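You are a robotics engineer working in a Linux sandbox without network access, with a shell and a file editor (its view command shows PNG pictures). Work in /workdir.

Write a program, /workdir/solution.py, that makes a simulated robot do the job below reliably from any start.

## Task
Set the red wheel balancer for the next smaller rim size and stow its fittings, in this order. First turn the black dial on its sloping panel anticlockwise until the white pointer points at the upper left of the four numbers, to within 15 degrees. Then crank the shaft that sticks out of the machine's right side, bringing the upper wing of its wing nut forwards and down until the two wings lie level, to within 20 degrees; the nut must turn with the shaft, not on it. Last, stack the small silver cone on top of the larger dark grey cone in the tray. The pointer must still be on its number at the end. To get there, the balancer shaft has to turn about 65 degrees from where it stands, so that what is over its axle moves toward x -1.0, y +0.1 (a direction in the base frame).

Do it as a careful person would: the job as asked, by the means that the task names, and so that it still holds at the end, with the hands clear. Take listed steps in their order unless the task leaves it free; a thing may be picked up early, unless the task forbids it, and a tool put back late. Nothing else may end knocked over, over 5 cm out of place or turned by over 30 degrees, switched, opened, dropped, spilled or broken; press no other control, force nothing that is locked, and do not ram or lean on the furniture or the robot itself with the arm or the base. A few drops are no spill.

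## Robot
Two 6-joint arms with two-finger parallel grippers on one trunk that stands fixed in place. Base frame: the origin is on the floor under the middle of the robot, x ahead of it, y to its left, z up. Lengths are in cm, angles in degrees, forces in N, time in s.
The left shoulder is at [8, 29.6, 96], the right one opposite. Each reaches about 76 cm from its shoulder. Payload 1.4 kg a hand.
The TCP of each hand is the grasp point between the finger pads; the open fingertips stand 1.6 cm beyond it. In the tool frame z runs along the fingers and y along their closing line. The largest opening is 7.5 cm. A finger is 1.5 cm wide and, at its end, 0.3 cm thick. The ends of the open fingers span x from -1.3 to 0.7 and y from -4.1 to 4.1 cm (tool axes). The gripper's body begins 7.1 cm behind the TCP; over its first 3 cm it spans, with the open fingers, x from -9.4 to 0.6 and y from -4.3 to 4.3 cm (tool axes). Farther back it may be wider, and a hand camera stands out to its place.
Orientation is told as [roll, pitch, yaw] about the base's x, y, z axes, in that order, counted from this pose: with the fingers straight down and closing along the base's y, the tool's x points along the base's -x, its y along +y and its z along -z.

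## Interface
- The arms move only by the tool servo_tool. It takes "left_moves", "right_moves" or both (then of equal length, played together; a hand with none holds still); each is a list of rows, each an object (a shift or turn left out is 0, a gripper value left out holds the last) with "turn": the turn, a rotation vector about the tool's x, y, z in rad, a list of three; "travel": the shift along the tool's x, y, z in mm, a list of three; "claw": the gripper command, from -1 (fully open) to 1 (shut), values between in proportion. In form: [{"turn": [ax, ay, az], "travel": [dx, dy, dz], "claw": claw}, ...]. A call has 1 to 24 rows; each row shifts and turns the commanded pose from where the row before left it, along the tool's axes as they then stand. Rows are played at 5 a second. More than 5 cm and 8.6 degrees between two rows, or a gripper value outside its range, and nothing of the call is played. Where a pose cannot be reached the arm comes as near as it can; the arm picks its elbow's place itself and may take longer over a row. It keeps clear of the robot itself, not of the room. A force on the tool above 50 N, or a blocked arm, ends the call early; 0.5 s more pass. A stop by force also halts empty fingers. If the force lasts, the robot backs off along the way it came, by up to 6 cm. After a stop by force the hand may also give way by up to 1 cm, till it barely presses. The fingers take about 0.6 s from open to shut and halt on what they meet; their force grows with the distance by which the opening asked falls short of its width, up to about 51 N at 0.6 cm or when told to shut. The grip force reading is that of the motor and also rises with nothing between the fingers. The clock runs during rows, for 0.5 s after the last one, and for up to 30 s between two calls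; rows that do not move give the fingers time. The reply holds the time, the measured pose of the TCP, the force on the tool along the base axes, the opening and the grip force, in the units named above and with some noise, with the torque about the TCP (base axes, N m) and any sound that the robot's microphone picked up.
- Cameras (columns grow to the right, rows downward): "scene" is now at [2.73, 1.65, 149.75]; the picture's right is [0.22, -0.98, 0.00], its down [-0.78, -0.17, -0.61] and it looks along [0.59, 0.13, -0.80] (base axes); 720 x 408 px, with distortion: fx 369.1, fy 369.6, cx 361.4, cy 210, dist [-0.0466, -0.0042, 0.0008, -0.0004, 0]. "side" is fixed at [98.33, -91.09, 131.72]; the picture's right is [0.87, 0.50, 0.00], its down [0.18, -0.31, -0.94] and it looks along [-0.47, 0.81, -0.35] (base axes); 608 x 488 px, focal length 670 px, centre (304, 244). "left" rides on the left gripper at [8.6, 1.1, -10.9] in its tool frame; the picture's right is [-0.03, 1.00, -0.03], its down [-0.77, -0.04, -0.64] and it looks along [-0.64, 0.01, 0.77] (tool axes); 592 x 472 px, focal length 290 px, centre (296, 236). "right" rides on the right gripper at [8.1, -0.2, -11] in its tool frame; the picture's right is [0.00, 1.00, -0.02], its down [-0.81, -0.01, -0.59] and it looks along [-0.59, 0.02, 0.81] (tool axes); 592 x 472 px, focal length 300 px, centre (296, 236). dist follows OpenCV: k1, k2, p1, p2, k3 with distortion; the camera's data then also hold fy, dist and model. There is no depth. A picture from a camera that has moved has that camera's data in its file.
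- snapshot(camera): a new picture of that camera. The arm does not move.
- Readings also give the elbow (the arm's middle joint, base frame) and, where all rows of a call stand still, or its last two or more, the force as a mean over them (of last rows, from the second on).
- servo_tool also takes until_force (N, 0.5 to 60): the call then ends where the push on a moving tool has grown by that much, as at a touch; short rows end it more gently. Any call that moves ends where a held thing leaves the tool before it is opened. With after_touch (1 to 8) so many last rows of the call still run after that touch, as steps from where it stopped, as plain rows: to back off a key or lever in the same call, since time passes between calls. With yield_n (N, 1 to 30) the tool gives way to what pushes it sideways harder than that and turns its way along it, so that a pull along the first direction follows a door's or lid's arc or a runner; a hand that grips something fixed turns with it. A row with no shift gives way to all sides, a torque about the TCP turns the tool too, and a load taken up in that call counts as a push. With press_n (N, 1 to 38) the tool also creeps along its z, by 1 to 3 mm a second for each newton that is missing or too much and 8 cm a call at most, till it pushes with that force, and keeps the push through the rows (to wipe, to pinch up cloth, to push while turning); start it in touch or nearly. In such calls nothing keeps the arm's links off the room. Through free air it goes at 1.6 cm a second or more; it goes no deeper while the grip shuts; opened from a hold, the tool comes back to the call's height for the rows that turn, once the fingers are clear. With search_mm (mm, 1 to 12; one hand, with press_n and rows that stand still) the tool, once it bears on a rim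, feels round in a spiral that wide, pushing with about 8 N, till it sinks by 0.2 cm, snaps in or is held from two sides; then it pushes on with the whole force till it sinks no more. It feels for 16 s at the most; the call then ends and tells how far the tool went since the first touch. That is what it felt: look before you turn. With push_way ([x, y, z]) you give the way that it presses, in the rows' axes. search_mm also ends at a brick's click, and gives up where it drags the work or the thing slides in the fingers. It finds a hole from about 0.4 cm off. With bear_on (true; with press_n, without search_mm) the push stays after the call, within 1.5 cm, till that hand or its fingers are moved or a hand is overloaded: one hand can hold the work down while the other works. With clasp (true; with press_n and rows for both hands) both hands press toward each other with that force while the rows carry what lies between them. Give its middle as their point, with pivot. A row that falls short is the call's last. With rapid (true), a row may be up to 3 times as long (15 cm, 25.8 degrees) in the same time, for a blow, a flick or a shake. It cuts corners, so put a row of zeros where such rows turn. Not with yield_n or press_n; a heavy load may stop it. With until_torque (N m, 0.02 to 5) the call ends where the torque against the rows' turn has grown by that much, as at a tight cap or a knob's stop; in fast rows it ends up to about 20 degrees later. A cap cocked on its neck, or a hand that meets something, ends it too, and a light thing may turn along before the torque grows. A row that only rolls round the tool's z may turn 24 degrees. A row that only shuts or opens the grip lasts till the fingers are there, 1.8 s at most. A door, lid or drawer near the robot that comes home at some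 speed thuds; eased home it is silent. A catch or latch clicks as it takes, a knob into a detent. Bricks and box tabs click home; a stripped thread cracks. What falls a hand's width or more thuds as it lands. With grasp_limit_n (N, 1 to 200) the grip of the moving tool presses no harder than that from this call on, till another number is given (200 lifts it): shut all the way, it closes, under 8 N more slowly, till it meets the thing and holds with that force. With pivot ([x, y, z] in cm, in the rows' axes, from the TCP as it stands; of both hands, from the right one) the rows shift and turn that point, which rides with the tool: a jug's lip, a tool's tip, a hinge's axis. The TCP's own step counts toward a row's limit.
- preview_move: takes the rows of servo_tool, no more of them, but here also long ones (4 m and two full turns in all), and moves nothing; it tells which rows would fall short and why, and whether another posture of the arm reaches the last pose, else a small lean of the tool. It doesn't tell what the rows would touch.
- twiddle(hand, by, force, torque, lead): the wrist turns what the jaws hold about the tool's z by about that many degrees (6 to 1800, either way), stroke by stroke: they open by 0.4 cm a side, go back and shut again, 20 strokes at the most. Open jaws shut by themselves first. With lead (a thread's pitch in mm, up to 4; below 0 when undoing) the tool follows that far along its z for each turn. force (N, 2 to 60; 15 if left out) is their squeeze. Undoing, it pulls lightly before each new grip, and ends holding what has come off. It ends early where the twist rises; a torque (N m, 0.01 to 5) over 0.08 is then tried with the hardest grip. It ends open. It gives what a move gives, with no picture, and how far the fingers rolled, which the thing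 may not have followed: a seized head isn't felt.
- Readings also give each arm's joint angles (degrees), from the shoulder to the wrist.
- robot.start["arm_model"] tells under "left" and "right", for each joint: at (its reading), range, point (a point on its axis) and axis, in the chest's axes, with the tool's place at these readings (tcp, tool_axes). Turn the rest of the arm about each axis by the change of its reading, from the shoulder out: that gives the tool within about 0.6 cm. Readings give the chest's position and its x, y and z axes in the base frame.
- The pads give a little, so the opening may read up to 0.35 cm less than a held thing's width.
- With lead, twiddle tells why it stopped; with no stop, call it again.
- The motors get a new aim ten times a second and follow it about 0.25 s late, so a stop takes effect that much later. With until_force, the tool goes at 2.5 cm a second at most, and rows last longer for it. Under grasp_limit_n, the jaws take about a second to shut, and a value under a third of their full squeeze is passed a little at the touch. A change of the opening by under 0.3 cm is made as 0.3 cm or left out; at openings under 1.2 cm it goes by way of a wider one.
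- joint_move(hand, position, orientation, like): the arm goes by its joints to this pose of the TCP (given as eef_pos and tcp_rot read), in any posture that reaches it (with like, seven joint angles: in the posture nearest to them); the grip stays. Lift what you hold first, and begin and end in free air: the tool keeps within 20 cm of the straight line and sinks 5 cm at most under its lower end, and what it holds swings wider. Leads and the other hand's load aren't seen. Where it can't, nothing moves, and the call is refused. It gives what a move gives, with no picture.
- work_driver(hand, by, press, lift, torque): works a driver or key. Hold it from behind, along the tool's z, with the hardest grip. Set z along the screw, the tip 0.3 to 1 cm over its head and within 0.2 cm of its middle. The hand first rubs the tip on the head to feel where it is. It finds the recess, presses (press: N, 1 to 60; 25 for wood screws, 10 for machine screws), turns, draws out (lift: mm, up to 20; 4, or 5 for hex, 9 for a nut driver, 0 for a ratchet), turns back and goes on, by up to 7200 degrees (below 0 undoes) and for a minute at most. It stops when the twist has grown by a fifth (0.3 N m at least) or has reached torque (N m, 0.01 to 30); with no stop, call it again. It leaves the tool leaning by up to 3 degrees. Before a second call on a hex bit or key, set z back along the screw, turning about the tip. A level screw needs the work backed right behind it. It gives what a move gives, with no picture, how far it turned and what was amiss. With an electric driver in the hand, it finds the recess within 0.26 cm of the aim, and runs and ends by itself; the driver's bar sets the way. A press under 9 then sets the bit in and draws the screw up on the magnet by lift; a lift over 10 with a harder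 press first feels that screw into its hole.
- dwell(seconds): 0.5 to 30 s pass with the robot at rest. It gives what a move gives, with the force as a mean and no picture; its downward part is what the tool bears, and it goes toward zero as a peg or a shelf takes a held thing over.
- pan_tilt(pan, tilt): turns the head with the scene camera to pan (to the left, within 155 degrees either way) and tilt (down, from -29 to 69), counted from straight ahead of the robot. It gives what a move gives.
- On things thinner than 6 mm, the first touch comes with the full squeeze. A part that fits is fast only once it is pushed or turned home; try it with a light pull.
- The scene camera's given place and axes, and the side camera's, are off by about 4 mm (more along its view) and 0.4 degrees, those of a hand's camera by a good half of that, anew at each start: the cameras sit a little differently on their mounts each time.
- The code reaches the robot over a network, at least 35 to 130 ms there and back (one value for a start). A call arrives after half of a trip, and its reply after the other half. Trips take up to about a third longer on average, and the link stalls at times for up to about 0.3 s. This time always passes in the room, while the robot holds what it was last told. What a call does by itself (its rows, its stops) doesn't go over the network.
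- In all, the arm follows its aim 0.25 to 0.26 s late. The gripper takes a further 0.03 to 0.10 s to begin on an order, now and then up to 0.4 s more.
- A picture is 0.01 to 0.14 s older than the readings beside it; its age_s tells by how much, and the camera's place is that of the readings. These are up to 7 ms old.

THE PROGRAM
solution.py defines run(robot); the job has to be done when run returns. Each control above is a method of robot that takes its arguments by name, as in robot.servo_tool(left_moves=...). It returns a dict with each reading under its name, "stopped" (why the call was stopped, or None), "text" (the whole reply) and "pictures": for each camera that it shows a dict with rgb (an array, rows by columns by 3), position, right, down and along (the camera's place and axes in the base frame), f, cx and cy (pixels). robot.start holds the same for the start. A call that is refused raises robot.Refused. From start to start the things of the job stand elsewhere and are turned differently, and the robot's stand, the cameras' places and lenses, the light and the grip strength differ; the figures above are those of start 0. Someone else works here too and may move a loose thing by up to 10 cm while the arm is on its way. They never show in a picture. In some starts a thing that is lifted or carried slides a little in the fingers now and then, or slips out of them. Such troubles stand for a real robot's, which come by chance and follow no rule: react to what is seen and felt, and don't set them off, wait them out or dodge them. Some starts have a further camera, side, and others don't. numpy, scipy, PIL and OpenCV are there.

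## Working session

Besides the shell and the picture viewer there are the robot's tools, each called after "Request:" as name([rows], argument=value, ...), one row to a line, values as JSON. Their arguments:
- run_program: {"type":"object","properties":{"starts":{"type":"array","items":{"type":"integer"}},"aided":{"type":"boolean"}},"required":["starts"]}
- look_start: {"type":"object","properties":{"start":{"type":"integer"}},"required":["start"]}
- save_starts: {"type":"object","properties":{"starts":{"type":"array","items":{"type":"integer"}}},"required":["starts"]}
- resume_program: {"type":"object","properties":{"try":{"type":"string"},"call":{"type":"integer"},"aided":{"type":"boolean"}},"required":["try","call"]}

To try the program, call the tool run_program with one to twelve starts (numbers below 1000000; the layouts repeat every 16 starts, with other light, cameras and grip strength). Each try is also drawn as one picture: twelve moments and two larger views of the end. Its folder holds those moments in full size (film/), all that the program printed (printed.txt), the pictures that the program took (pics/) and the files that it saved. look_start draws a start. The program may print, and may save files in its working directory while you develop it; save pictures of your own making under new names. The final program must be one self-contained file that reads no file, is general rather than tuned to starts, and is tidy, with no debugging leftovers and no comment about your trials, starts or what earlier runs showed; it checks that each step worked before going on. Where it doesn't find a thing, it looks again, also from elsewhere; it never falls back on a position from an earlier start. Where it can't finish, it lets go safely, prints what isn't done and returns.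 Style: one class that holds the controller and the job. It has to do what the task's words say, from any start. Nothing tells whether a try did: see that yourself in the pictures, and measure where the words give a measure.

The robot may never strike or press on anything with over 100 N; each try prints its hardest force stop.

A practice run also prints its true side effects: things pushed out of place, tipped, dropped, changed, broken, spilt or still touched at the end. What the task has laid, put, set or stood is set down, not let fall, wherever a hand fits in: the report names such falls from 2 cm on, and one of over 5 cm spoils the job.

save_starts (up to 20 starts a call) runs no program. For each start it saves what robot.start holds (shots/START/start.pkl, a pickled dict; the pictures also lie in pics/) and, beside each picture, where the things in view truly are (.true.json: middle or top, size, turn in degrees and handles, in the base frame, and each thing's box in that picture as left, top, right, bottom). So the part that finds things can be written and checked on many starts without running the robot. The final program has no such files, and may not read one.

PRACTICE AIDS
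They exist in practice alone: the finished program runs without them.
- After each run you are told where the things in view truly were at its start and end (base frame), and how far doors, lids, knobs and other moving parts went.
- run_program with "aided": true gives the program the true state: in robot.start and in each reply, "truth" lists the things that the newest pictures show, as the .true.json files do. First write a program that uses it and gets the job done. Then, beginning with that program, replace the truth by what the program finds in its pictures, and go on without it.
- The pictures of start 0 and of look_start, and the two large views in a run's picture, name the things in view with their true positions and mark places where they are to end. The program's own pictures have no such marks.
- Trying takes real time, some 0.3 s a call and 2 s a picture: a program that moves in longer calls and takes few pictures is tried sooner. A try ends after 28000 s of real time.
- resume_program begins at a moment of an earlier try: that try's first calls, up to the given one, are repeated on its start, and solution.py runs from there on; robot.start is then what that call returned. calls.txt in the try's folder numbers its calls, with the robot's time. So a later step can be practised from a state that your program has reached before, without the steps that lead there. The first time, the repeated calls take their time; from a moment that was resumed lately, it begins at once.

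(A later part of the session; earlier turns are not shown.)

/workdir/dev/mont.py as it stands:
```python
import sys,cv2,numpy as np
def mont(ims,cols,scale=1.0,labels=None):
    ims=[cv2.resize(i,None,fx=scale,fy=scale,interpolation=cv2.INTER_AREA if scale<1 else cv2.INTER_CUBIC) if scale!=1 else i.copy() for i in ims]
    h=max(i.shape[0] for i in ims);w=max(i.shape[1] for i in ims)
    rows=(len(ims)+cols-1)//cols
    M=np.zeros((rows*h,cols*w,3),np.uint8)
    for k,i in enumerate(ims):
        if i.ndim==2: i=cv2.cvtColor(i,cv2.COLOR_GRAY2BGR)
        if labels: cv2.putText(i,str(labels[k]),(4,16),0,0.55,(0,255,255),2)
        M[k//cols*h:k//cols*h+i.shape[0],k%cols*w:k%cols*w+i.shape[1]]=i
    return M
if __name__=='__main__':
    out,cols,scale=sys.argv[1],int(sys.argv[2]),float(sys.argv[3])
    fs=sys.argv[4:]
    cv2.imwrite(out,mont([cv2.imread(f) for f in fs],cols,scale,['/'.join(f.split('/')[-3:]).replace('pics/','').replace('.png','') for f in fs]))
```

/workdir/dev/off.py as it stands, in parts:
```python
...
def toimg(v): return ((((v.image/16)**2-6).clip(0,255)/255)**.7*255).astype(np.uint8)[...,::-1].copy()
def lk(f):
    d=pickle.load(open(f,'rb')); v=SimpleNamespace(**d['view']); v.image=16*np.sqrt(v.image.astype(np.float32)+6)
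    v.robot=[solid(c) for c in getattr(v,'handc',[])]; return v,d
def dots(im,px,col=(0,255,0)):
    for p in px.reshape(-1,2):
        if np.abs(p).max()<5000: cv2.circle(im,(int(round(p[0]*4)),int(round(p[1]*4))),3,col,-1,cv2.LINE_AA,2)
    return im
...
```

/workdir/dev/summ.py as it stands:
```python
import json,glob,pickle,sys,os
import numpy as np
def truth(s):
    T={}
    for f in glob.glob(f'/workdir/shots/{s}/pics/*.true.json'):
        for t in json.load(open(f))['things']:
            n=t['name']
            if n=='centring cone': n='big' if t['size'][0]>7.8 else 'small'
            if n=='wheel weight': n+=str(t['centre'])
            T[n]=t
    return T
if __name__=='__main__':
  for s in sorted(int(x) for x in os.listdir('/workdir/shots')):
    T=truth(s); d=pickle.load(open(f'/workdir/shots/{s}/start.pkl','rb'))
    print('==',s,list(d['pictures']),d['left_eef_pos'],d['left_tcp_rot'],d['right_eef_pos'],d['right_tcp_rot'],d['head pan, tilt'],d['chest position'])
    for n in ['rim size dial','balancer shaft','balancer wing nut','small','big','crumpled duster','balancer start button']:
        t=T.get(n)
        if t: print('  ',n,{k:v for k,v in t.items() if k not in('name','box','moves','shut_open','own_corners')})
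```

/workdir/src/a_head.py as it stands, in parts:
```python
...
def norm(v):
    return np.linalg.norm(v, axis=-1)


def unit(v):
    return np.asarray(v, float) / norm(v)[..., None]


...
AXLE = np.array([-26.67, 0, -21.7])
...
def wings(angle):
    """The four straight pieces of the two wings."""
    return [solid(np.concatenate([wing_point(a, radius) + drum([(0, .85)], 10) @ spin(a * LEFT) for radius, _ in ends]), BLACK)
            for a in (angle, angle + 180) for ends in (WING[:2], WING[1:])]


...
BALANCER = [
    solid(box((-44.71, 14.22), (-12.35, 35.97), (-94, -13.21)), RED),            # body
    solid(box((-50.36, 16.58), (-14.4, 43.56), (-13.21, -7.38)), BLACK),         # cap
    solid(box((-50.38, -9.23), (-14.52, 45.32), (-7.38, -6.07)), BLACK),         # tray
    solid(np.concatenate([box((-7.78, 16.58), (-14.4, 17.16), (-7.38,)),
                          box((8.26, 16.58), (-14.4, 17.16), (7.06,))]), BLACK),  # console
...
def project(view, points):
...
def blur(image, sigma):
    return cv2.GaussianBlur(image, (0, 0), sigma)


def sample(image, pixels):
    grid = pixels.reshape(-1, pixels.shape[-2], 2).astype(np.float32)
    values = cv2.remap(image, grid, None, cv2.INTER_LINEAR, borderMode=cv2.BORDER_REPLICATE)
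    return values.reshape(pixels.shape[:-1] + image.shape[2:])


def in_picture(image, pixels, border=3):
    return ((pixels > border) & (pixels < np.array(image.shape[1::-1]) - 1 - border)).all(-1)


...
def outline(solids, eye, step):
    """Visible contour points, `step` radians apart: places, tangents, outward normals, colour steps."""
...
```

View /tmp/w103.png

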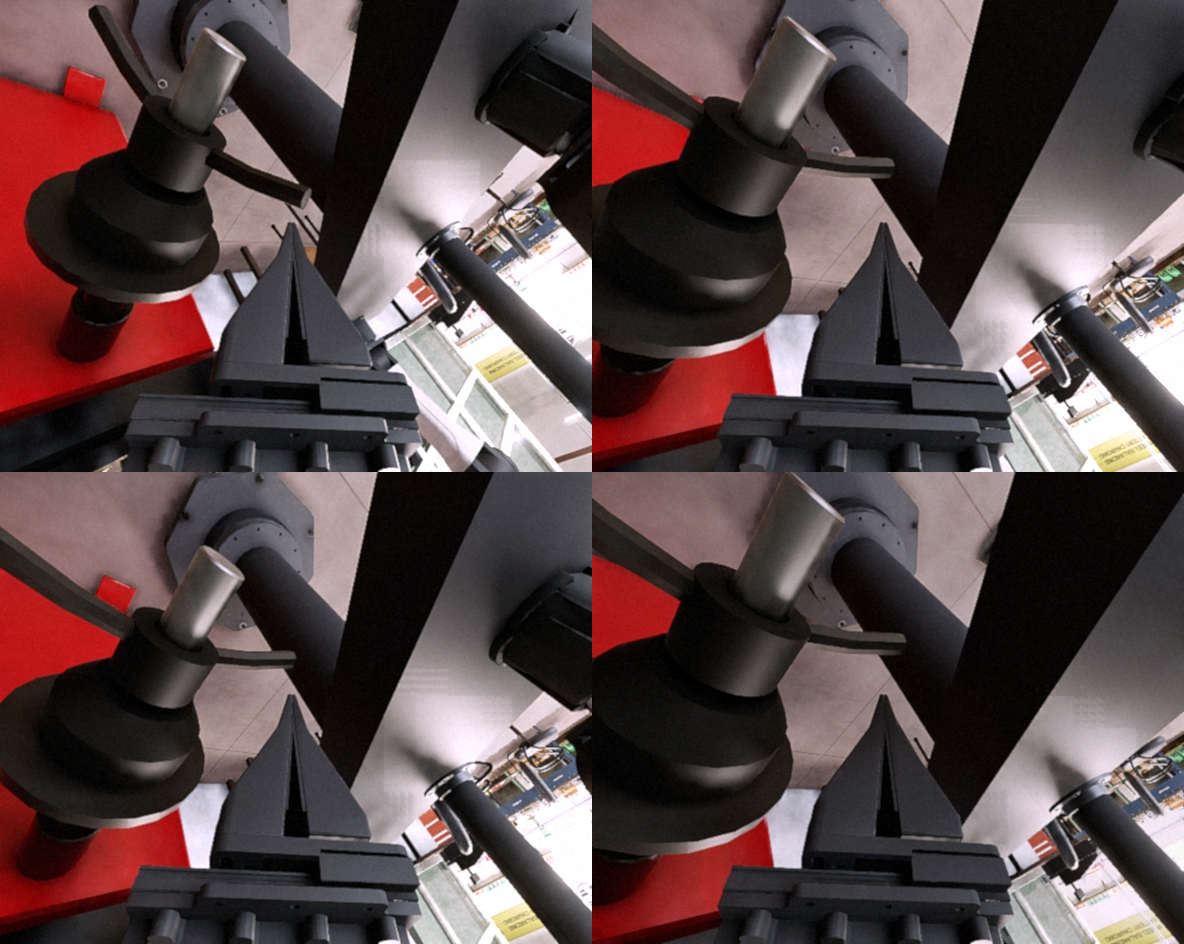

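```bash
cd /workdir/dev && cat devjob.py x5.py; cat > w1.py <<'E'
from off import *
ims=[]
for f in sys.argv[1:]:
    v,d=lk(f); t=d['T']['balancer shaft']['now']
    e=outline(BALANCER+wings(t)+v.robot,v.eye,2/v.focal[0])
    im=toimg(v); im=cv2.resize(im,None,fx=2,fy=2,interpolation=cv2.INTER_CUBIC)
    dots(im,project(v,e[0])*2+.5); ims.append(im[:620,:760])
cv2.imwrite('/tmp/w1.png',np.vstack([np.hstack(ims[:2]),np.hstack(ims[2:4])]))
E
python3 w1.py ../runs/049_start103/v00[1-4]_wing.pkl
```

```text
import pickle, time as _time
np.set_printoptions(precision=1,suppress=True,linewidth=250)
class Spy:
    def __init__(s,r,j): s.r=r; s.j=j
    def __getattr__(s,n): return getattr(s.r,n)
    def snapshot(s,**k):
        r=s.r.snapshot(**k); s.j.upd(r); return r
class DevJob(BalancerJob):
    def __init__(s,robot):
        robot=Spy(robot,s)
        s.T={}; s.logf=open('log.txt','a'); s.upd(robot.start); super().__init__(robot)
    def upd(s,r):
        for t in r.get('truth') or []:
            n=t['name']
            if n=='centring cone': n='big' if t['size'][0]>7.8 else 'small'
            s.T[n]=t
    def log(s,*a): print(f"{s.readings['time']:6.1f}",*[f"<{x.foot} s{x.size:.2f} m{x.merit:.2f}>" if hasattr(x,'foot') else round(float(x),2) if isinstance(x,(float,np.floating)) else x for x in a],file=s.logf,flush=True)
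    def servo(s,hand,rows,**o):
        ok=super().servo(hand,rows,**o); r=s.readings; s.upd(r)
        if not ok: s.log('STOP',r['stopped'])
        for l in r['text'].split('\n'):
            if any(w in l for w in('sound','short','heard','reach')): s.log('  >>',l[:200])
        return ok
    def look(s,hand):
        before=s.true_pose(hand)[0]; v=super().look(hand); f=s.fit
        s.log('look',hand,v.located,f and (round(f.matched),round(float(f.share),2)),'err',f and f.x,'moved',s.true_pose(hand)[0]-before); return v
    def head_view(s,pan,tilt):
        v=super().head_view(pan,tilt); d=s.T.get('crumpled duster')
        if d:
            P=np.array([d['centre'],*d['own_corners'],[0,0,d['top_z']]]); s.D0=getattr(s,'D0',P)
            if s.origin is not None: s.log('duster moved',norm(P-s.D0))
        return v
    def state(s,h,q=None):
        r=s.readings
        return f"F {np.array(r[h+'_ft_force'])@s.heading} w {r[h+'_gripper_width']} q {s.posture(h).round()} el {r[h+'_joint angles'][3]}"+(f" lag {(s.read_pose(h)[0]-chain(h,q)[0])@s.heading}" if q is not None else '')
    def true_offset(s):
        if 'big' not in s.T or 'small' not in s.T: return ''
        a,b=s.T['small'],s.T['big']; d=np.array(b['centre'])-a['centre']; d[2]+=(a['size'][2]+b['size'][2])/2
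        return d@s.heading/s.scale,a['tilt']
    def truth(s,cam):
        s.upd(s.robot.snapshot(camera=cam)); return s.T
    def keep(s,v,tag):
        s.nk=getattr(s,'nk',0)+1; d=dict(vars(v)); d['image']=((v.image/16)**2-6).round().astype(np.uint8); d.pop('robot',None)
        if 'in_hand' in d: d['in_hand']=(v.in_hand.eye,v.in_hand.axes); d['handc']=[h.corners for h in v.robot]
        pickle.dump(dict(view=d,T=s.T,mach=(s.origin,s.heading,s.scale),tag=tag),open(f'v{s.nk:03d}_{tag}.pkl','wb')); return v
def run(robot):
    DevJob(robot).run()
```

View /tmp/w1.png

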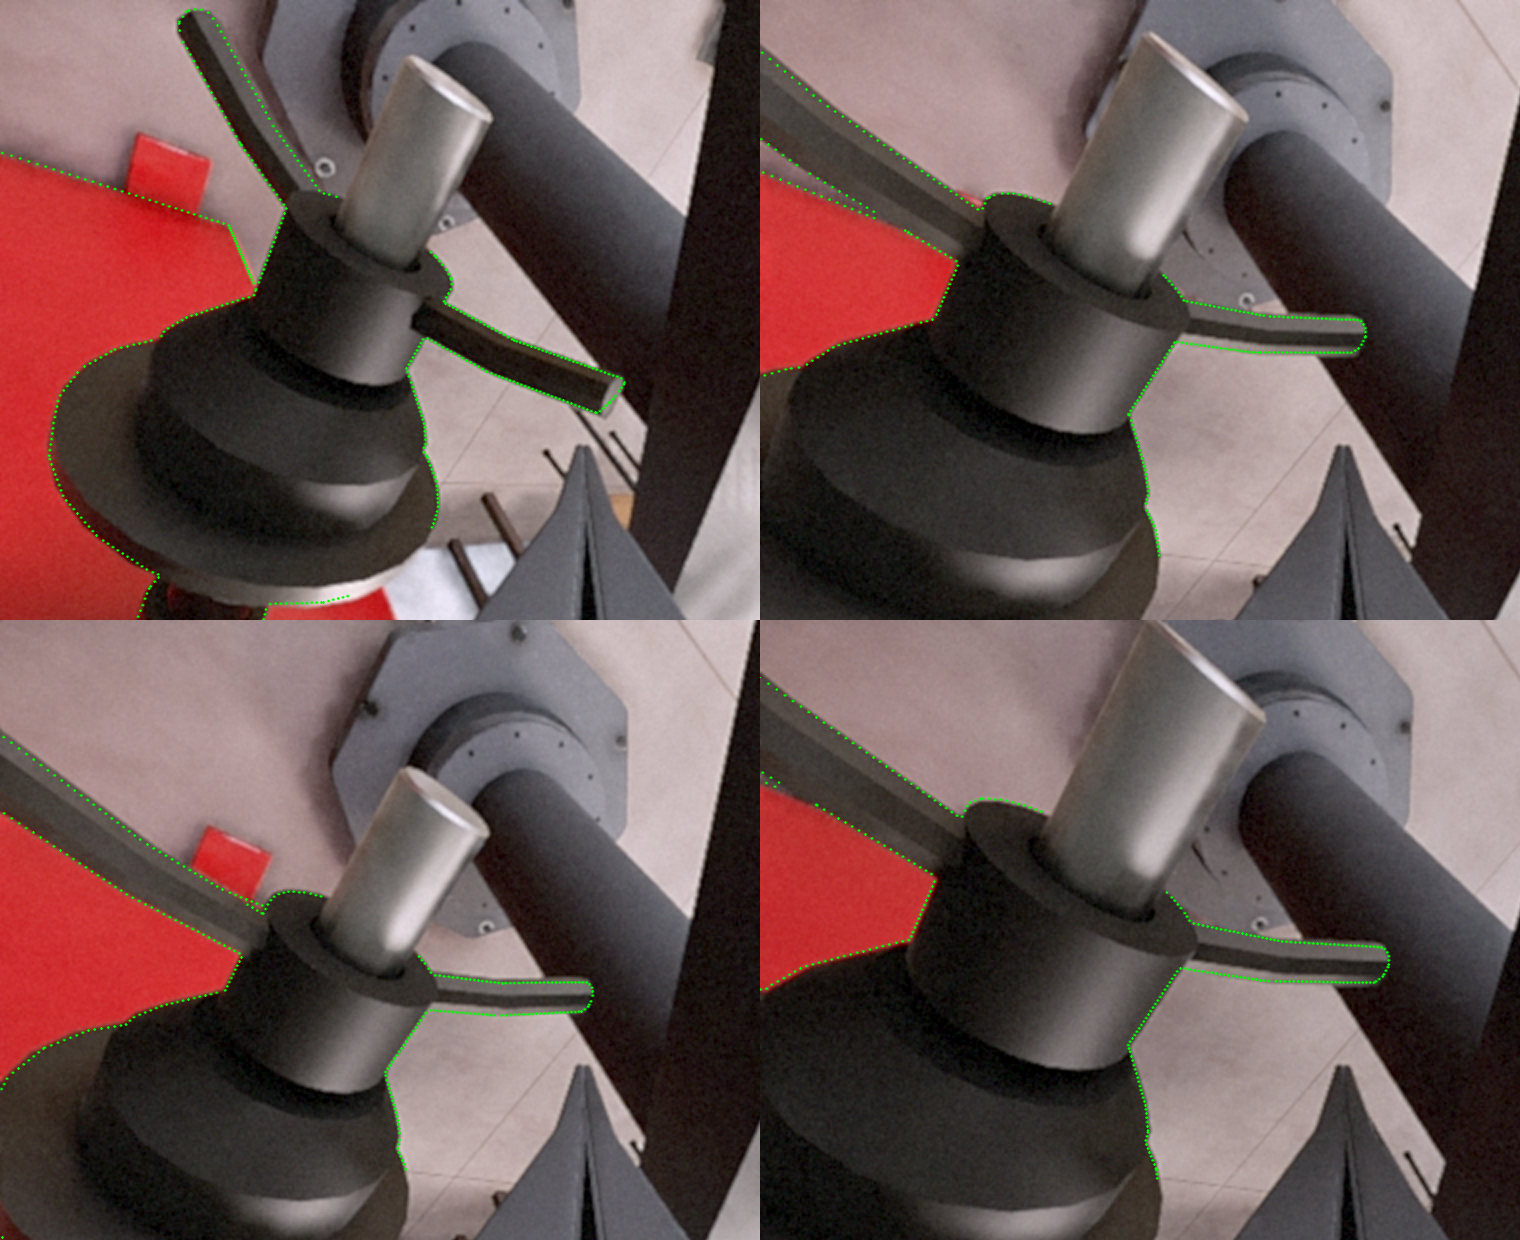

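```bash
cd /workdir/dev && ls ../runs/*/v*_wing.pkl | wc -l && cat > w2.py <<'E'
from off import *
def edge_strength(soft, pixels, along):
    across, lengthwise = (np.abs((sample(soft, pixels + step) - sample(soft, pixels - step)).mean(-1))
                          for step in (along[..., ::-1] * [1, -1], along))
    return (across - 2 * lengthwise).clip(0) / (across + 3) + .04 * np.log1p(across / 3)
def edge_strength2(soft, pixels, along):
    across, lengthwise = (norm(sample(soft, pixels + step) - sample(soft, pixels - step))
                          for step in (along[..., ::-1] * [1, -1], along))
    return (across - 3 * lengthwise).clip(0) / (across + 12)
def curve(view,fs):
    soft=blur(view.image,1.5); angles=np.arange(0,150,2.); M=[];N=[]
    for a in angles:
        e=outline(BALANCER+wings(a)+view.robot,view.eye,3/view.focal[0])
        e=e[:,(e[0,:,1]<-44)&(norm((e[0]-AXLE)[:,::2])>4)]
        px=project(view,e[0]); al=2*unit(project(view,e[0]+.05*e[1])-px); ok=in_picture(soft,px)
        N.append(ok.sum())
        M.append([f(soft,px[ok][None],al[ok][None]).sum()/(ok.sum()+15) if ok.any() else 0 for f in fs])
    return angles,np.array(M),np.array(N)
for f in sorted(glob.glob('../runs/*/v*_wing.pkl'))[int(sys.argv[1])::2]:
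    v,d=lk(f); t=d['T']['balancer shaft']['now']; t0=time.time()
    a,M,N=curve(v,[edge_strength,edge_strength2]); s=''
    for m in M.T:
        b=a[m.argmax()]; s+=f"  err {b-t:5.1f} top {m.max():.2f} other {m[np.abs(a-t)>16].max():.2f} n {N[m.argmax()]:3d} |"
    print(f[8:-9],t,s,round(time.time()-t0,1),flush=True)
E
(python3 w2.py 0 > /tmp/w2a.txt & python3 w2.py 1 > /tmp/w2b.txt; wait); sort /tmp/w2a.txt /tmp/w2b.txt | tail -60
```

```text
127
027_start39/v001 25.0   err  -1.0 top 0.75 other 0.28 n 122 |  err  -1.0 top 0.55 other 0.15 n 122 | 2.5
027_start39/v002 93.0   err   1.0 top 0.64 other 0.27 n  94 |  err   1.0 top 0.47 other 0.13 n  94 | 2.7
027_start43/v001 25.0   err   1.0 top 0.36 other 0.17 n  40 |  err   1.0 top 0.25 other 0.09 n  40 | 2.0
027_start43/v002 95.7   err   0.3 top 0.76 other 0.27 n 108 |  err   0.3 top 0.57 other 0.13 n 108 | 2.3
027_start57/v001 25.0   err  -1.0 top 0.75 other 0.25 n 107 |  err  -1.0 top 0.56 other 0.14 n 107 | 2.2
027_start57/v002 91.8   err   0.2 top 0.86 other 0.29 n  98 |  err   0.2 top 0.68 other 0.15 n  98 | 2.3
027_start58/v001 25.0   err  -1.0 top 0.62 other 0.22 n  58 |  err  -1.0 top 0.45 other 0.11 n  58 | 2.3
027_start58/v002 90.1   err  -0.1 top 0.74 other 0.32 n  85 |  err  -0.1 top 0.56 other 0.18 n  85 | 2.2
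027_start59/v001 25.0   err   1.0 top 0.50 other 0.17 n  50 |  err   1.0 top 0.36 other 0.07 n  50 | 2.1
027_start59/v002 96.5   err  -0.5 top 0.70 other 0.27 n 127 |  err  -0.5 top 0.52 other 0.14 n 127 | 2.2
027_start71/v001 25.0   err   1.0 top 0.72 other 0.40 n 116 |  err   1.0 top 0.52 other 0.24 n 116 | 2.2
027_start71/v002 93.8   err   0.2 top 0.76 other 0.33 n 123 |  err   0.2 top 0.57 other 0.19 n 123 | 2.3
039_start50/v001 25.0   err  -1.0 top 0.61 other 0.16 n  59 |  err  -1.0 top 0.43 other 0.08 n  59 | 2.2
039_start50/v002 91.9   err   0.1 top 0.75 other 0.27 n 122 |  err   0.1 top 0.56 other 0.16 n 122 | 2.3
039_start51/v001 25.0   err   1.0 top 0.75 other 0.33 n  82 |  err   1.0 top 0.57 other 0.20 n  82 | 2.6
039_start51/v002 38.9   err   1.1 top 0.62 other 0.23 n  79 |  err   1.1 top 0.45 other 0.10 n  79 | 2.7
039_start51/v003 38.8   err   3.2 top 0.62 other 0.24 n  78 |  err   3.2 top 0.44 other 0.10 n  78 | 2.7
039_start51/v004 38.8   err   1.2 top 0.61 other 0.23 n  77 |  err   1.2 top 0.43 other 0.11 n  77 | 2.6
039_start52/v001 25.0   err   1.0 top 0.69 other 0.39 n 105 |  err   1.0 top 0.50 other 0.22 n 105 | 2.3
039_start52/v002 39.3   err   2.7 top 0.74 other 0.36 n  95 |  err   2.7 top 0.56 other 0.21 n  95 | 2.3
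039_start52/v003 39.3   err   2.7 top 0.75 other 0.39 n  97 |  err   2.7 top 0.56 other 0.24 n  97 | 2.3
039_start52/v004 39.3   err   0.7 top 0.75 other 0.31 n  96 |  err   0.7 top 0.55 other 0.19 n  96 | 2.4
039_start54/v001 25.0   err  -1.0 top 0.57 other 0.22 n  65 |  err  -1.0 top 0.39 other 0.11 n  65 | 2.4
039_start54/v002 94.0   err   2.0 top 0.76 other 0.32 n  96 |  err   2.0 top 0.56 other 0.23 n  96 | 2.5
039_start56/v001 25.0   err   1.0 top 0.70 other 0.35 n  94 |  err   1.0 top 0.51 other 0.20 n  94 | 2.5
039_start56/v002 40.7   err   3.3 top 0.70 other 0.25 n  82 |  err   3.3 top 0.51 other 0.14 n  82 | 2.6
039_start56/v003 40.7   err   1.3 top 0.71 other 0.25 n  79 |  err   1.3 top 0.54 other 0.12 n  79 | 2.6
039_start56/v004 40.7   err   1.3 top 0.71 other 0.23 n  78 |  err   1.3 top 0.53 other 0.13 n  78 | 2.5
039_start61/v001 25.0   err   1.0 top 0.61 other 0.17 n  59 |  err   1.0 top 0.41 other 0.11 n  59 | 2.1
039_start61/v002 81.8   err   2.2 top 0.69 other 0.29 n  95 |  err   2.2 top 0.50 other 0.16 n  95 | 2.0
039_start62/v001 25.0   err  -1.0 top 0.64 other 0.20 n  65 |  err  -1.0 top 0.44 other 0.11 n  65 | 2.3
039_start62/v002 91.4   err   0.6 top 0.63 other 0.28 n 107 |  err   0.6 top 0.46 other 0.15 n 107 | 2.5
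039_start62/v003 91.4   err   0.6 top 0.53 other 0.31 n 141 |  err   0.6 top 0.36 other 0.18 n 141 | 2.4
039_start62/v004 91.4   err   0.6 top 0.64 other 0.25 n 100 |  err   0.6 top 0.48 other 0.12 n 100 | 2.6
039_start63/v001 25.0   err  -1.0 top 0.61 other 0.26 n  67 |  err  -1.0 top 0.41 other 0.13 n  67 | 2.5
039_start63/v002 89.8   err   0.2 top 0.64 other 0.30 n  87 |  err   0.2 top 0.42 other 0.18 n  87 | 2.4
049_start103/v001 25.0   err   1.0 top 0.73 other 0.25 n 112 |  err   1.0 top 0.54 other 0.13 n 112 | 2.2
049_start103/v002 93.8   err   0.2 top 0.61 other 0.22 n  95 |  err   0.2 top 0.43 other 0.14 n  95 | 2.3
049_start103/v003 93.8   err   0.2 top 0.65 other 0.22 n 105 |  err   0.2 top 0.51 other 0.10 n 105 | 2.2
049_start103/v004 93.8   err   2.2 top 0.62 other 0.23 n  96 |  err   2.2 top 0.43 other 0.10 n  96 | 2.4
049_start37/v001 25.0   err   1.0 top 0.43 other 0.16 n  35 |  err   1.0 top 0.35 other 0.07 n  35 | 2.3
049_start37/v002 91.6   err   0.4 top 0.76 other 0.27 n 113 |  err   0.4 top 0.57 other 0.14 n 113 | 2.4
049_start54/v001 25.0   err  -1.0 top 0.53 other 0.17 n  60 |  err  -1.0 top 0.37 other 0.11 n  60 | 2.5
049_start54/v002 93.9   err   0.1 top 0.62 other 0.28 n 104 |  err   0.1 top 0.43 other 0.15 n 104 | 2.6
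049_start54/v003 93.9   err   0.1 top 0.63 other 0.36 n 115 |  err   0.1 top 0.45 other 0.21 n 115 | 2.4
049_start61/v001 25.0   err   1.0 top 0.55 other 0.16 n  50 |  err   1.0 top 0.36 other 0.11 n  50 | 2.1
049_start61/v002 90.1   err   1.9 top 0.70 other 0.30 n  86 |  err   1.9 top 0.52 other 0.16 n  86 | 2.2
049_start69/v001 25.0   err   1.0 top 0.48 other 0.18 n  54 |  err   1.0 top 0.35 other 0.08 n  54 | 2.2
049_start69/v002 91.8   err   0.2 top 0.58 other 0.24 n 132 |  err   0.2 top 0.48 other 0.11 n 132 | 2.3
049_start70/v001 25.0   err   1.0 top 0.57 other 0.26 n  61 |  err  -1.0 top 0.37 other 0.12 n  57 | 2.2
049_start70/v002 94.9   err   1.1 top 0.83 other 0.30 n  96 |  err   1.1 top 0.65 other 0.17 n  96 | 2.2
049_start73/v001 25.0   err  -1.0 top 0.78 other 0.32 n 111 |  err  -1.0 top 0.59 other 0.20 n 111 | 2.2
049_start73/v002 86.6   err  -0.6 top 0.76 other 0.33 n 119 |  err  -0.6 top 0.56 other 0.20 n 119 | 2.2
049_start74/v001 25.0   err  -1.0 top 0.64 other 0.20 n  64 |  err  -1.0 top 0.44 other 0.11 n  64 | 2.2
049_start74/v002 89.1   err   0.9 top 0.70 other 0.30 n  99 |  err   0.9 top 0.50 other 0.19 n  99 | 2.2
049_start75/v001 25.0   err   1.0 top 0.52 other 0.15 n  33 |  err   1.0 top 0.38 other 0.07 n  33 | 2.0
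049_start75/v002 94.4   err   1.6 top 0.70 other 0.25 n 114 |  err   1.6 top 0.52 other 0.12 n 114 | 2.1
049_start87/v001 25.0   err  -1.0 top 0.84 other 0.27 n 119 |  err  -1.0 top 0.65 other 0.13 n 119 | 2.2
049_start87/v002 94.4   err  -0.4 top 0.71 other 0.22 n  98 |  err  -0.4 top 0.53 other 0.10 n  98 | 2.4
049_start87/v003 94.4   err  -0.4 top 0.66 other 0.30 n 107 |  err  -0.4 top 0.55 other 0.15 n 107 | 2.2
```

```bash
cd /workdir/dev && cat /tmp/w2a.txt /tmp/w2b.txt | awk '{r=$6/$8; if (r<1.9 || $6<.45 || $4>4 || $4<-4) print $0, r}'; cat ../src/c_dial.py ../src/e_cone.py
```

```text
015_start3/v001 25.0   err   1.0 top 0.69 other 0.38 n 118 |  err   1.0 top 0.49 other 0.24 n 118 | 2.4 1.81579
015_start8/v001 25.0   err   1.0 top 0.64 other 0.36 n 103 |  err   1.0 top 0.46 other 0.20 n 103 | 2.5 1.77778
020_start14/v002 25.0   err 103.0 top 0.19 other 0.19 n  66 |  err 103.0 top 0.10 other 0.10 n  66 | 2.2 1
020_start4/v001 25.0   err   1.0 top 0.72 other 0.40 n 127 |  err   1.0 top 0.52 other 0.25 n 127 | 2.7 1.8
020_start7/v001 25.0   err   1.0 top 0.61 other 0.42 n 104 |  err   1.0 top 0.43 other 0.27 n 104 | 2.3 1.45238
026_start48/v002 89.7   err   0.3 top 0.49 other 0.28 n  91 |  err   0.3 top 0.33 other 0.18 n  91 | 2.4 1.75
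020_start14/v001 25.0   err  97.0 top 0.14 other 0.14 n  86 |  err -23.0 top 0.06 other 0.06 n  22 | 2.3 1
020_start14/v003 25.0   err -25.0 top 0.14 other 0.14 n  14 |  err -25.0 top 0.06 other 0.06 n  14 | 2.3 1
020_start9/v002 86.6   err   1.4 top 0.58 other 0.33 n  77 |  err   1.4 top 0.39 other 0.18 n  77 | 2.5 1.75758
027_start43/v001 25.0   err   1.0 top 0.36 other 0.17 n  40 |  err   1.0 top 0.25 other 0.09 n  40 | 2.0 2.11765
027_start71/v001 25.0   err   1.0 top 0.72 other 0.40 n 116 |  err   1.0 top 0.52 other 0.24 n 116 | 2.2 1.8
039_start52/v001 25.0   err   1.0 top 0.69 other 0.39 n 105 |  err   1.0 top 0.50 other 0.22 n 105 | 2.3 1.76923
039_start62/v003 91.4   err   0.6 top 0.53 other 0.31 n 141 |  err   0.6 top 0.36 other 0.18 n 141 | 2.4 1.70968
049_start37/v001 25.0   err   1.0 top 0.43 other 0.16 n  35 |  err   1.0 top 0.35 other 0.07 n  35 | 2.3 2.6875
049_start54/v003 93.9   err   0.1 top 0.63 other 0.36 n 115 |  err   0.1 top 0.45 other 0.21 n 115 | 2.4 1.75

    def find_balancer(self):
        """Find the balancer with the head camera, looking about if need be."""
        for pan, tilt in ((0, 50), (-30, 50), (30, 50), (0, 40), (0, 62)):
            view = self.head_view(pan, tilt)
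            guesses = [np.array([*.97 * spin(yaw * UP) @ [*dial, DIAL_HEIGHT], yaw, 97])
                       for yaw in (25, 5, -15, -40, -65) for dial in ((78, 5), (80, 25), (62, 48))]
            fits = [fit for fit in (fit_balancer(view, x, (8, 10, .7, 9, 5), self.rng) for x in guesses) if fit]
            if not fits:
                continue
            x = max(fits, key=lambda fit: fit.matched).x
            middle = x[:3] + spin(x[3] * UP) @ [-22, -6, 0]
            view = self.head_view(np.degrees(np.arctan2(middle[1], middle[0])), 53)
            fit = fit_balancer(view, x, (1, 1, 1, 1, 1), self.rng)
            if fit and fit.matched > 150 and fit.share > .42:
                self.origin, self.heading, self.scale = fit.x[:3], spin(fit.x[3] * UP), fit.x[4] / 100
                return
        raise RuntimeError("the balancer was not found")

    def head_view(self, pan, tilt):
        self.readings = self.robot.pan_tilt(pan=float(pan), tilt=float(tilt))
        return make_view(self.robot.snapshot(camera="scene")["pictures"]["scene"])

    # The dial. It may stand at the very end of the arm's reach, so the fingers
    # pinch it aslant where they must, and the wrist rolls in short strokes. The
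    # wrist then hangs close over the duster, so it comes and goes from above.

    def knob_pose(self, plan, roll):
        """Pose that takes the knob, rolled anticlockwise from the stroke's middle."""
        axes = plan.axes @ spin(np.multiply.outer(-roll, UP))
        rising = axes[..., 1] * np.where(axes[..., 1] @ PANEL_OUT < 0, -1, 1)[..., None]
        over = unit(rising - dot(rising, PANEL_OUT)[..., None] * PANEL_OUT)
        tips = plan.height * PANEL_OUT + 1.8 * (rising - over) + .15 * axes[..., 0]
        return self.to_base(tips - FINGERTIP / self.scale * axes[..., 2]), self.heading @ axes

    def drawn_back(self, hand, tcp, axes, back, rise=0):
        """Posture `back` from a pose at the knob: along the fingers while a low wrist rises, then along the knob's axis."""
        fingers, first = axes[..., 2], min(back, 1.3)
        tips = tcp + (FINGERTIP - first) * fingers + (back - first) * self.heading @ PANEL_OUT + rise * UP
        axes = spin(first * np.interp(-fingers[..., 2:], (.25, .6), (4.5, 0)) * np.cross(UP, fingers)) @ axes
        return self.solve(hand, tips - FINGERTIP * axes[..., 2], axes)

    def knob_posture(self, plan, roll, back=0, rise=0):
        return self.drawn_back(plan.hand, *self.knob_pose(plan, roll), back, rise)

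    def plan_dial(self, hand, margin=1.2):
        """The best way for this hand to turn the knob: tool axes (machine frame), half stroke, fingertips' height."""
        def plan(x):
            return SimpleNamespace(hand=hand, axes=tool_axes(x[..., :3], x[..., 3:6]), stroke=x[..., 6].clip(11, 23), height=.5)

        def merit(x):
            plans = plan(x)
            rolls = (-plans.stroke, plans.stroke)
            q = np.array([self.knob_posture(plans, roll, *off) for off in ((0, 0), (4, 1.5)) for roll in rolls])
            room = self.clearance(hand, np.array([*q, self.knob_posture(plans, 0, 6, 5)]), 5, self.loads, skip=6).min(0)
            soft_room = self.clearance(hand, q, 5, [DUSTER], skip=6).min(0)
            short = np.max([norm(self.true_pose(hand, at)[0] - self.knob_pose(plans, roll)[0]) for at, roll in zip(q, rolls)], 0)
            askew, aslant, _ = (PANEL_OUT @ plans.axes).T
            self.note = (room[0], soft_room[0], plans.stroke[0], np.degrees(np.arcsin(askew[0])), np.degrees(np.arcsin(aslant[0])), q[0, 0])  # DEV
            return (2.5 * np.minimum(room, margin) + .6 * np.minimum(room, 2.5)
                    + np.minimum(soft_room, -.5) + .8 * np.minimum(soft_room, 2)
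                    + np.minimum(slack(q).min(0), 8) / 4 + np.minimum(q[..., 2].min(0), 45) / 25
                    + plans.stroke / 10 - 5 * short - 6 * aslant ** 2 - 30 * askew ** 2)

        fingers = unit(-self.to_machine(MOUNT[hand])) - .3 * UP
        x, value = optimise(merit, [*fingers, *LEFT, 15], [.3] * 3 + [9] * 3 + [5], self.rng)
        return SimpleNamespace(**vars(plan(x)), merit=value)

    def read_pointer(self, plan):
        """The pointer's angle, from the first place before the dial where it shows."""
        for back, rise in ((4, 2), (6, 5), (11, 8)):
            self.go(plan.hand, self.knob_posture(plan, 0, back, rise))
            view = self.look(plan.hand)
            angle = pointer_angle(view) if view.located else None
            if angle is not None:
                return angle
        raise RuntimeError("the dial's pointer cannot be seen")

    def stroke_dial(self, plan, roll):
        """Pinch the knob, roll the hand anticlockwise from -roll to roll, and let go. False if the way was barred."""
        hand = plan.hand
        self.grip(hand, self.scale * np.interp(abs(plan.axes[:, 1] @ PANEL_OUT), (.15, .55), (5.8, 4.8)))
        if not self.creep(hand, [self.knob_posture(plan, -roll, back, rise) for back, rise in ((4, 1.2), (3.2, .5), (2.4, 0))]):
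            return False
        self.look(hand)
        self.creep(hand, [self.knob_posture(plan, -roll, back) for back in (1.6, 1.1, .5, 0)], until_force=35)
        self.log('  in', self.state(hand, self.knob_posture(plan, -roll)))  # DEV
        if norm(self.true_pose(hand)[0] - self.knob_pose(plan, -roll)[0]) > 1.4:
            return False
        self.grip(hand, 0, 12)
        path = [self.knob_posture(plan, angle) for angle in np.linspace(-roll, roll, 2 + int(abs(roll) / 4))]
        for leg in zip(path, path[1:]):
            if self.width(hand) > 1:
                self.play(hand, leg)
        self.log('  rolled', self.state(hand, self.knob_posture(plan, roll)))  # DEV
        if self.width(hand) < 2 * KNOB_RADIUS * self.scale - .1:
            # The fingers had only the knob's edge, so the next pinch goes deeper.
            plan.height = max(plan.height - .3, -.2)
        self.grip(hand, max(self.width(hand) + .8, 4.2))
        return True

    def leave_knob(self, hand):
        pose = self.true_pose(hand)
        for back, rise in ((1.3, 0), (2.5, .5), (4, 1.5)):
            self.free_elbow(hand)
            self.go(hand, self.drawn_back(hand, *pose, back, rise), step=.8)

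    def set_dial(self):
        plan = max((self.plan_dial(hand) for hand in HANDS), key=lambda option: option.merit)
        hand = plan.hand
        self.grip(hand, 5)
        self.travel(hand, self.knob_posture(plan, 0, 10, 6))
        self.look(hand)
        plan = self.plan_dial(hand)
        self.log('plan', hand, np.array(self.note[:5]), self.note[5])  # DEV
        self.travel(hand, self.knob_posture(plan, 0, 6, 4))
        self.look(hand)
        barred = 0
        for strokes in itertools.count():
            missing = UPPER_LEFT - self.read_pointer(plan)
            self.log('missing', missing, round(self.T['rim size dial']['now'] - 80) if self.T else '')  # DEV
            if abs(missing) <= (6 if strokes < 8 else 10):
                break
            if strokes == 16 or barred == 4:
                raise RuntimeError("the pointer does not come to its number")
            free = self.stroke_dial(plan, np.clip(.5 * missing, -plan.stroke, plan.stroke))
            self.leave_knob(hand)
            if not free:
                barred += 1
                self.go(hand, self.knob_posture(plan, 0, 6, 3))
                plan = self.plan_dial(hand, margin=1.5 + barred)
                self.log('plan', hand, np.array(self.note[:5]), self.note[5])  # DEV
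                self.travel(hand, self.knob_posture(plan, 0, 6, 4))
        self.go(hand, self.knob_posture(plan, 0, 10, 6))
        self.travel(hand, PARK[hand])

    # The cones. The small one's flank slopes too much to be held, so the
    # fingertips go down to the tray and take its low, straight foot.

    def cone_posture(self, plan, foot, rise=0):
        """Posture that holds the small cone with its foot `rise` over the given place (machine frame)."""
        axes = self.heading @ plan.axes
        return self.solve(plan.hand, self.to_base(foot) + rise * UP - apply(axes, plan.foot), axes)

    def held_foot(self, plan):
        """Where the foot of a cone between the fingers is now."""
        tcp, axes = self.true_pose(plan.hand)
        return self.to_machine(tcp + axes @ plan.foot)

    def plan_stack(self, hand, small, large, turn):
        """Tool axes to move the small cone, its foot's place in the hand, and where to hold it to see the large one."""
        def plan(x):
            closing = swing(LEFT, -AHEAD, x[..., 0])
            axes = tool_axes(swing(-UP, np.cross(closing, UP), x[..., 1]), closing)
            return SimpleNamespace(hand=hand, axes=axes, foot=FINGERTIP * UP - .6 * np.abs(axes[..., 2:, 0]) * axes[..., 2, :],
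                                   beside=7.5 * closing * np.sign(closing @ (small - large))[..., None])

        def merit(x):
            plans = plan(x)
            stations = (small, 0), (small, 8), (large + plans.beside, 5), (large, 4), (large, 9)
            q = np.array([self.cone_posture(plans, *station) for station in stations])
            room = self.clearance(hand, q, OPEN, [DUSTER, KNOB, solid(drum(LARGE.profile) + large)], skip=4).min(0)
            tips_room = np.min([norm(small + side * plans.axes[..., 1] - large) for side in (-4, 4)], 0) - 5
            self.note = (room[0], slack(q).min(0)[0], *x[0], q[0, 0], q[3, 0])  # DEV
            return (np.minimum(room, 1.5) + np.minimum(tips_room, 1) + np.minimum(slack(q).min(0), 18) / 4
                    - ((x[..., 1] - 14) / 14) ** 2 - ((x[..., 0] - turn) / 50) ** 2)

        x, value = optimise(merit, [turn, 20], [40, 10], self.rng)
        return SimpleNamespace(**vars(plan(x)), merit=value)

    def find_cones(self, large=None):
        """Both cones by the head camera. The large one hardly shows under the small one; then it is where the hand saw it."""
        middle = self.to_base(TRAY_MIDDLE)
        for aside, reach in ((0, 20), (-20, 20), (20, 40)):
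            view = self.head_view(np.degrees(np.arctan2(middle[1], middle[0])) + aside, 53)
            view = placed(view, self.to_machine(view.eye), self.heading.T @ view.axes)
            view.robot = [solid(self.to_machine(BEAM))]
            small = find_cone(view, SMALL, TRAY_MIDDLE, reach, self.rng)
            self.keep(view, 'end' if large else 'head')  # DEV
            if large:
                seat = large.foot + LARGE.height * UP
                top = find_cone(view, SMALL, seat, 3, self.rng)
                off, same = norm(top.foot - seat), norm(project(view, top.foot) - project(view, small.foot)) < 6
                self.log('end', small, top, top.foot - seat, same, 'true', self.true_offset())  # DEV
                if off < 3.3 and top.merit > .45 + .05 * off and (same or top.merit > small.merit):
                    return top, large
            view.robot.append(solid(small.foot + drum(SMALL.profile)))
            beside = find_cone(view, LARGE, TRAY_MIDDLE, reach, self.rng)
            self.log('head', small, beside, self.true_offset())  # DEV
            if small.merit > .5 and beside.merit > .4 and norm(small.foot - beside.foot) > 6:
                return small, beside
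        raise RuntimeError("the cones are not seen standing in the tray")

    def lower(self, plan, foot, rise, enough=-2.):
        """Lower the hand from `rise` over this place till it bears on something or is down to `enough`."""
        lightest = np.inf
        for rise in np.arange(rise, -1.6, -.5):
            before = self.held_foot(plan)[2]
            free = self.go(plan.hand, self.cone_posture(plan, foot, rise), step=.5)
            push, height = self.readings[plan.hand + "_ft_force"][2], self.held_foot(plan)[2]
            lightest = min(lightest, push)
            self.log('  lower', round(rise, 1), push, self.held_foot(plan) - foot)  # DEV
            if not free or height < foot[2] + enough or (push > lightest + 5 and height > before - .25):
                break

    def carry(self, plan, foot):
        """Take the hand straight to this place in short moves; False if it was stopped or lost its load."""
        start = self.held_foot(plan)
        way = np.linspace(start, foot, 3 + int(norm((foot - start) * [.5, .5, .8])))[1:]
        return self.creep(plan.hand, self.cone_posture(plan, way), step=1) and self.width(plan.hand) > 4

    def pick_cone(self, plan, cone):
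        """Take the small cone by its foot. Returns its place and size, or None if it isn't held."""
        hand, enough = plan.hand, .1 if is_raised(cone) else -2
        for rises, reach in (((8, 6, 5), 3), ((4, 3.2, 2.6), 1.5)):
            self.creep(hand, [self.cone_posture(plan, cone.foot, rise) for rise in rises])
            view = self.look(hand)
            cone = find_cone(view, SMALL, cone.foot, reach, self.rng)
            self.keep(view, 'over'); self.log('over', cone)  # DEV
            if cone.merit < .55:
                return None
        for last in (False, False, True):
            self.lower(plan, cone.foot, 2, enough)
            if self.held_foot(plan)[2] > cone.foot[2] + .3:
                # A fingertip may stand on the cone's shoulder; a shake lets it slide off.
                self.play(hand, self.cone_posture(plan, cone.foot + np.outer([0, .7, -.7, 0], plan.axes[:, 1])), step=.3)
                self.log('shaken', self.held_foot(plan) - cone.foot)  # DEV
                self.lower(plan, cone.foot, 0, enough)
            # The fingertips now mark the foot's height, and so how far from the camera the cone was.
            stretch = (self.held_foot(plan) - view.eye)[2] / (cone.foot - view.eye)[2]
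            cone.foot, cone.size = view.eye + stretch * (cone.foot - view.eye), stretch * cone.size
            self.log('down', cone, cone.foot - self.held_foot(plan), 'dia', cone.size * 7.2 * self.scale)  # DEV
            if last or norm(cone.foot - self.held_foot(plan)) < .6:
                break
            self.carry(plan, cone.foot + 2.5 * UP)
        return cone if self.grip(hand, 0, 40) > 2 * SMALL.profile[0][1] * cone.size * self.scale - 1 else None

    def see_cones(self, plan, size, near, reach):
        """The cone between the fingers and the large one near this place, as the hand's camera sees them."""
        view = self.glance(plan.hand)
        held = find_cone(view, SMALL, self.held_foot(plan), 1.5, self.rng, size, .9)
        view.robot.append(solid(held.foot + size * drum(SMALL.profile)))
        large = find_cone(view, LARGE, near, reach, self.rng, size, .6)
        self.keep(view, 'beside' if reach > 2 else 'stack'); self.log('offset', large.foot + 4 * size * UP - held.foot, held.foot - self.held_foot(plan), large.foot - near, held.merit, large.merit, 'true', self.true_offset())  # DEV
        return held, large

    def place_cone(self, plan, small, large):
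        """Set the held cone down on the large one, whose place is kept up to date. False if that fails."""
        if not is_raised(small):
            large.foot[2] = small.foot[2]
        top = LARGE.height * small.size * UP
        over_start = np.append(small.foot[:2], large.foot[2] + top[2] + HOVER)
        if not (self.carry(plan, over_start) and self.carry(plan, large.foot + plan.beside + top + HOVER * UP)):
            return False
        held, seen = self.see_cones(plan, small.size, large.foot, 3)
        if held.merit < .5 or seen.merit < .38:
            if self.carry(plan, over_start):
                self.lower(plan, small.foot, over_start[2] - small.foot[2], .3)
            return False
        large.foot[:2] = seen.foot[:2]
        aim = large.foot + top + self.held_foot(plan) - held.foot
        for _ in range(3):
            if not self.carry(plan, aim + HOVER * UP):
                return False
            self.lower(plan, aim, HOVER - .5, .3)
            held, seen = self.see_cones(plan, small.size, large.foot, 1.5)
            if seen.merit > .3:
                large.foot[:2] = seen.foot[:2]
            off = (held.foot - large.foot) * [1, 1, 0]
            if norm(off) < .6:
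                break
            aim -= .7 * off
        return norm(off) < 1.2

    def between_fingers(self, hand):
        """The tones that the hand's camera sees between the fingertips."""
        view = self.glance(hand).in_hand
        return sample(blur(view.image, 1.5).mean(-1), project(view, box(*np.linspace((-3, -3, -2), (3, 3, FINGERTIP), 13).T)))

    def release_cone(self, plan):
        """Open the fingers and rise. A cone as wide as their opening may stick; then they are slid off it, down and aside."""
        hand, aside = plan.hand, -unit(plan.axes[:, 0] * [1, 1, 0])
        foot, held, tight = self.held_foot(plan), self.between_fingers(hand), self.width(hand) > OPEN - .4
        self.grip(hand, OPEN)
        for _ in range(3):
            self.carry(plan, foot + 2.5 * UP)
            self.log('release', tight, np.corrcoef(held, self.between_fingers(hand))[0, 1], self.true_offset(), self.held_foot(plan) - foot)  # DEV
            if not tight or np.corrcoef(held, self.between_fingers(hand))[0, 1] < .55:
                return
            self.creep(hand, [self.cone_posture(plan, foot + off * aside, rise)
                              for rise, off in ((1, 0), (0, 0), (-1, 0), (-1.7, .3), (-2.4, .8), (-1, .8))], step=.5)
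            foot = foot + .8 * aside
        self.held_fast = hand
        raise RuntimeError("the small cone sticks between the open fingers")

    def move_cone(self, small, large, turn):
        """One try at moving the small cone onto the large one, with the hand turned by about `turn`."""
        plan = max((self.plan_stack(hand, small.foot, large.foot, turn) for hand in HANDS), key=lambda option: option.merit)
        hand = plan.hand
        self.grip(hand, OPEN)
        self.travel(hand, self.cone_posture(plan, small.foot, 13))
        self.look(hand)
        plan = self.plan_stack(hand, small.foot, large.foot, turn)
        held = self.pick_cone(plan, small)
        self.log('picked', self.width(hand))  # DEV
        done = held is not None and self.place_cone(plan, held, large)
        self.release_cone(plan)
        self.carry(plan, self.held_foot(plan) + 2 * UP)
        self.shift(hand, 5 * UP)
        self.travel(hand, PARK[hand])
        return done

    def stack_cones(self):
        small, large = self.find_cones()
        for turn in (0, 0, 35, -35, 0, 60):
            set_down = self.move_cone(small, large, turn)
            small, large = self.find_cones(large)
            if is_raised(small):
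                self.loads.append(solid(small.foot + drum([(-LARGE.height, 5), (SMALL.height + .5, 4)])))
                if set_down and norm((small.foot - large.foot)[:2]) < 2:
                    return
        raise RuntimeError("the small cone does not come to stand on the large one")
```

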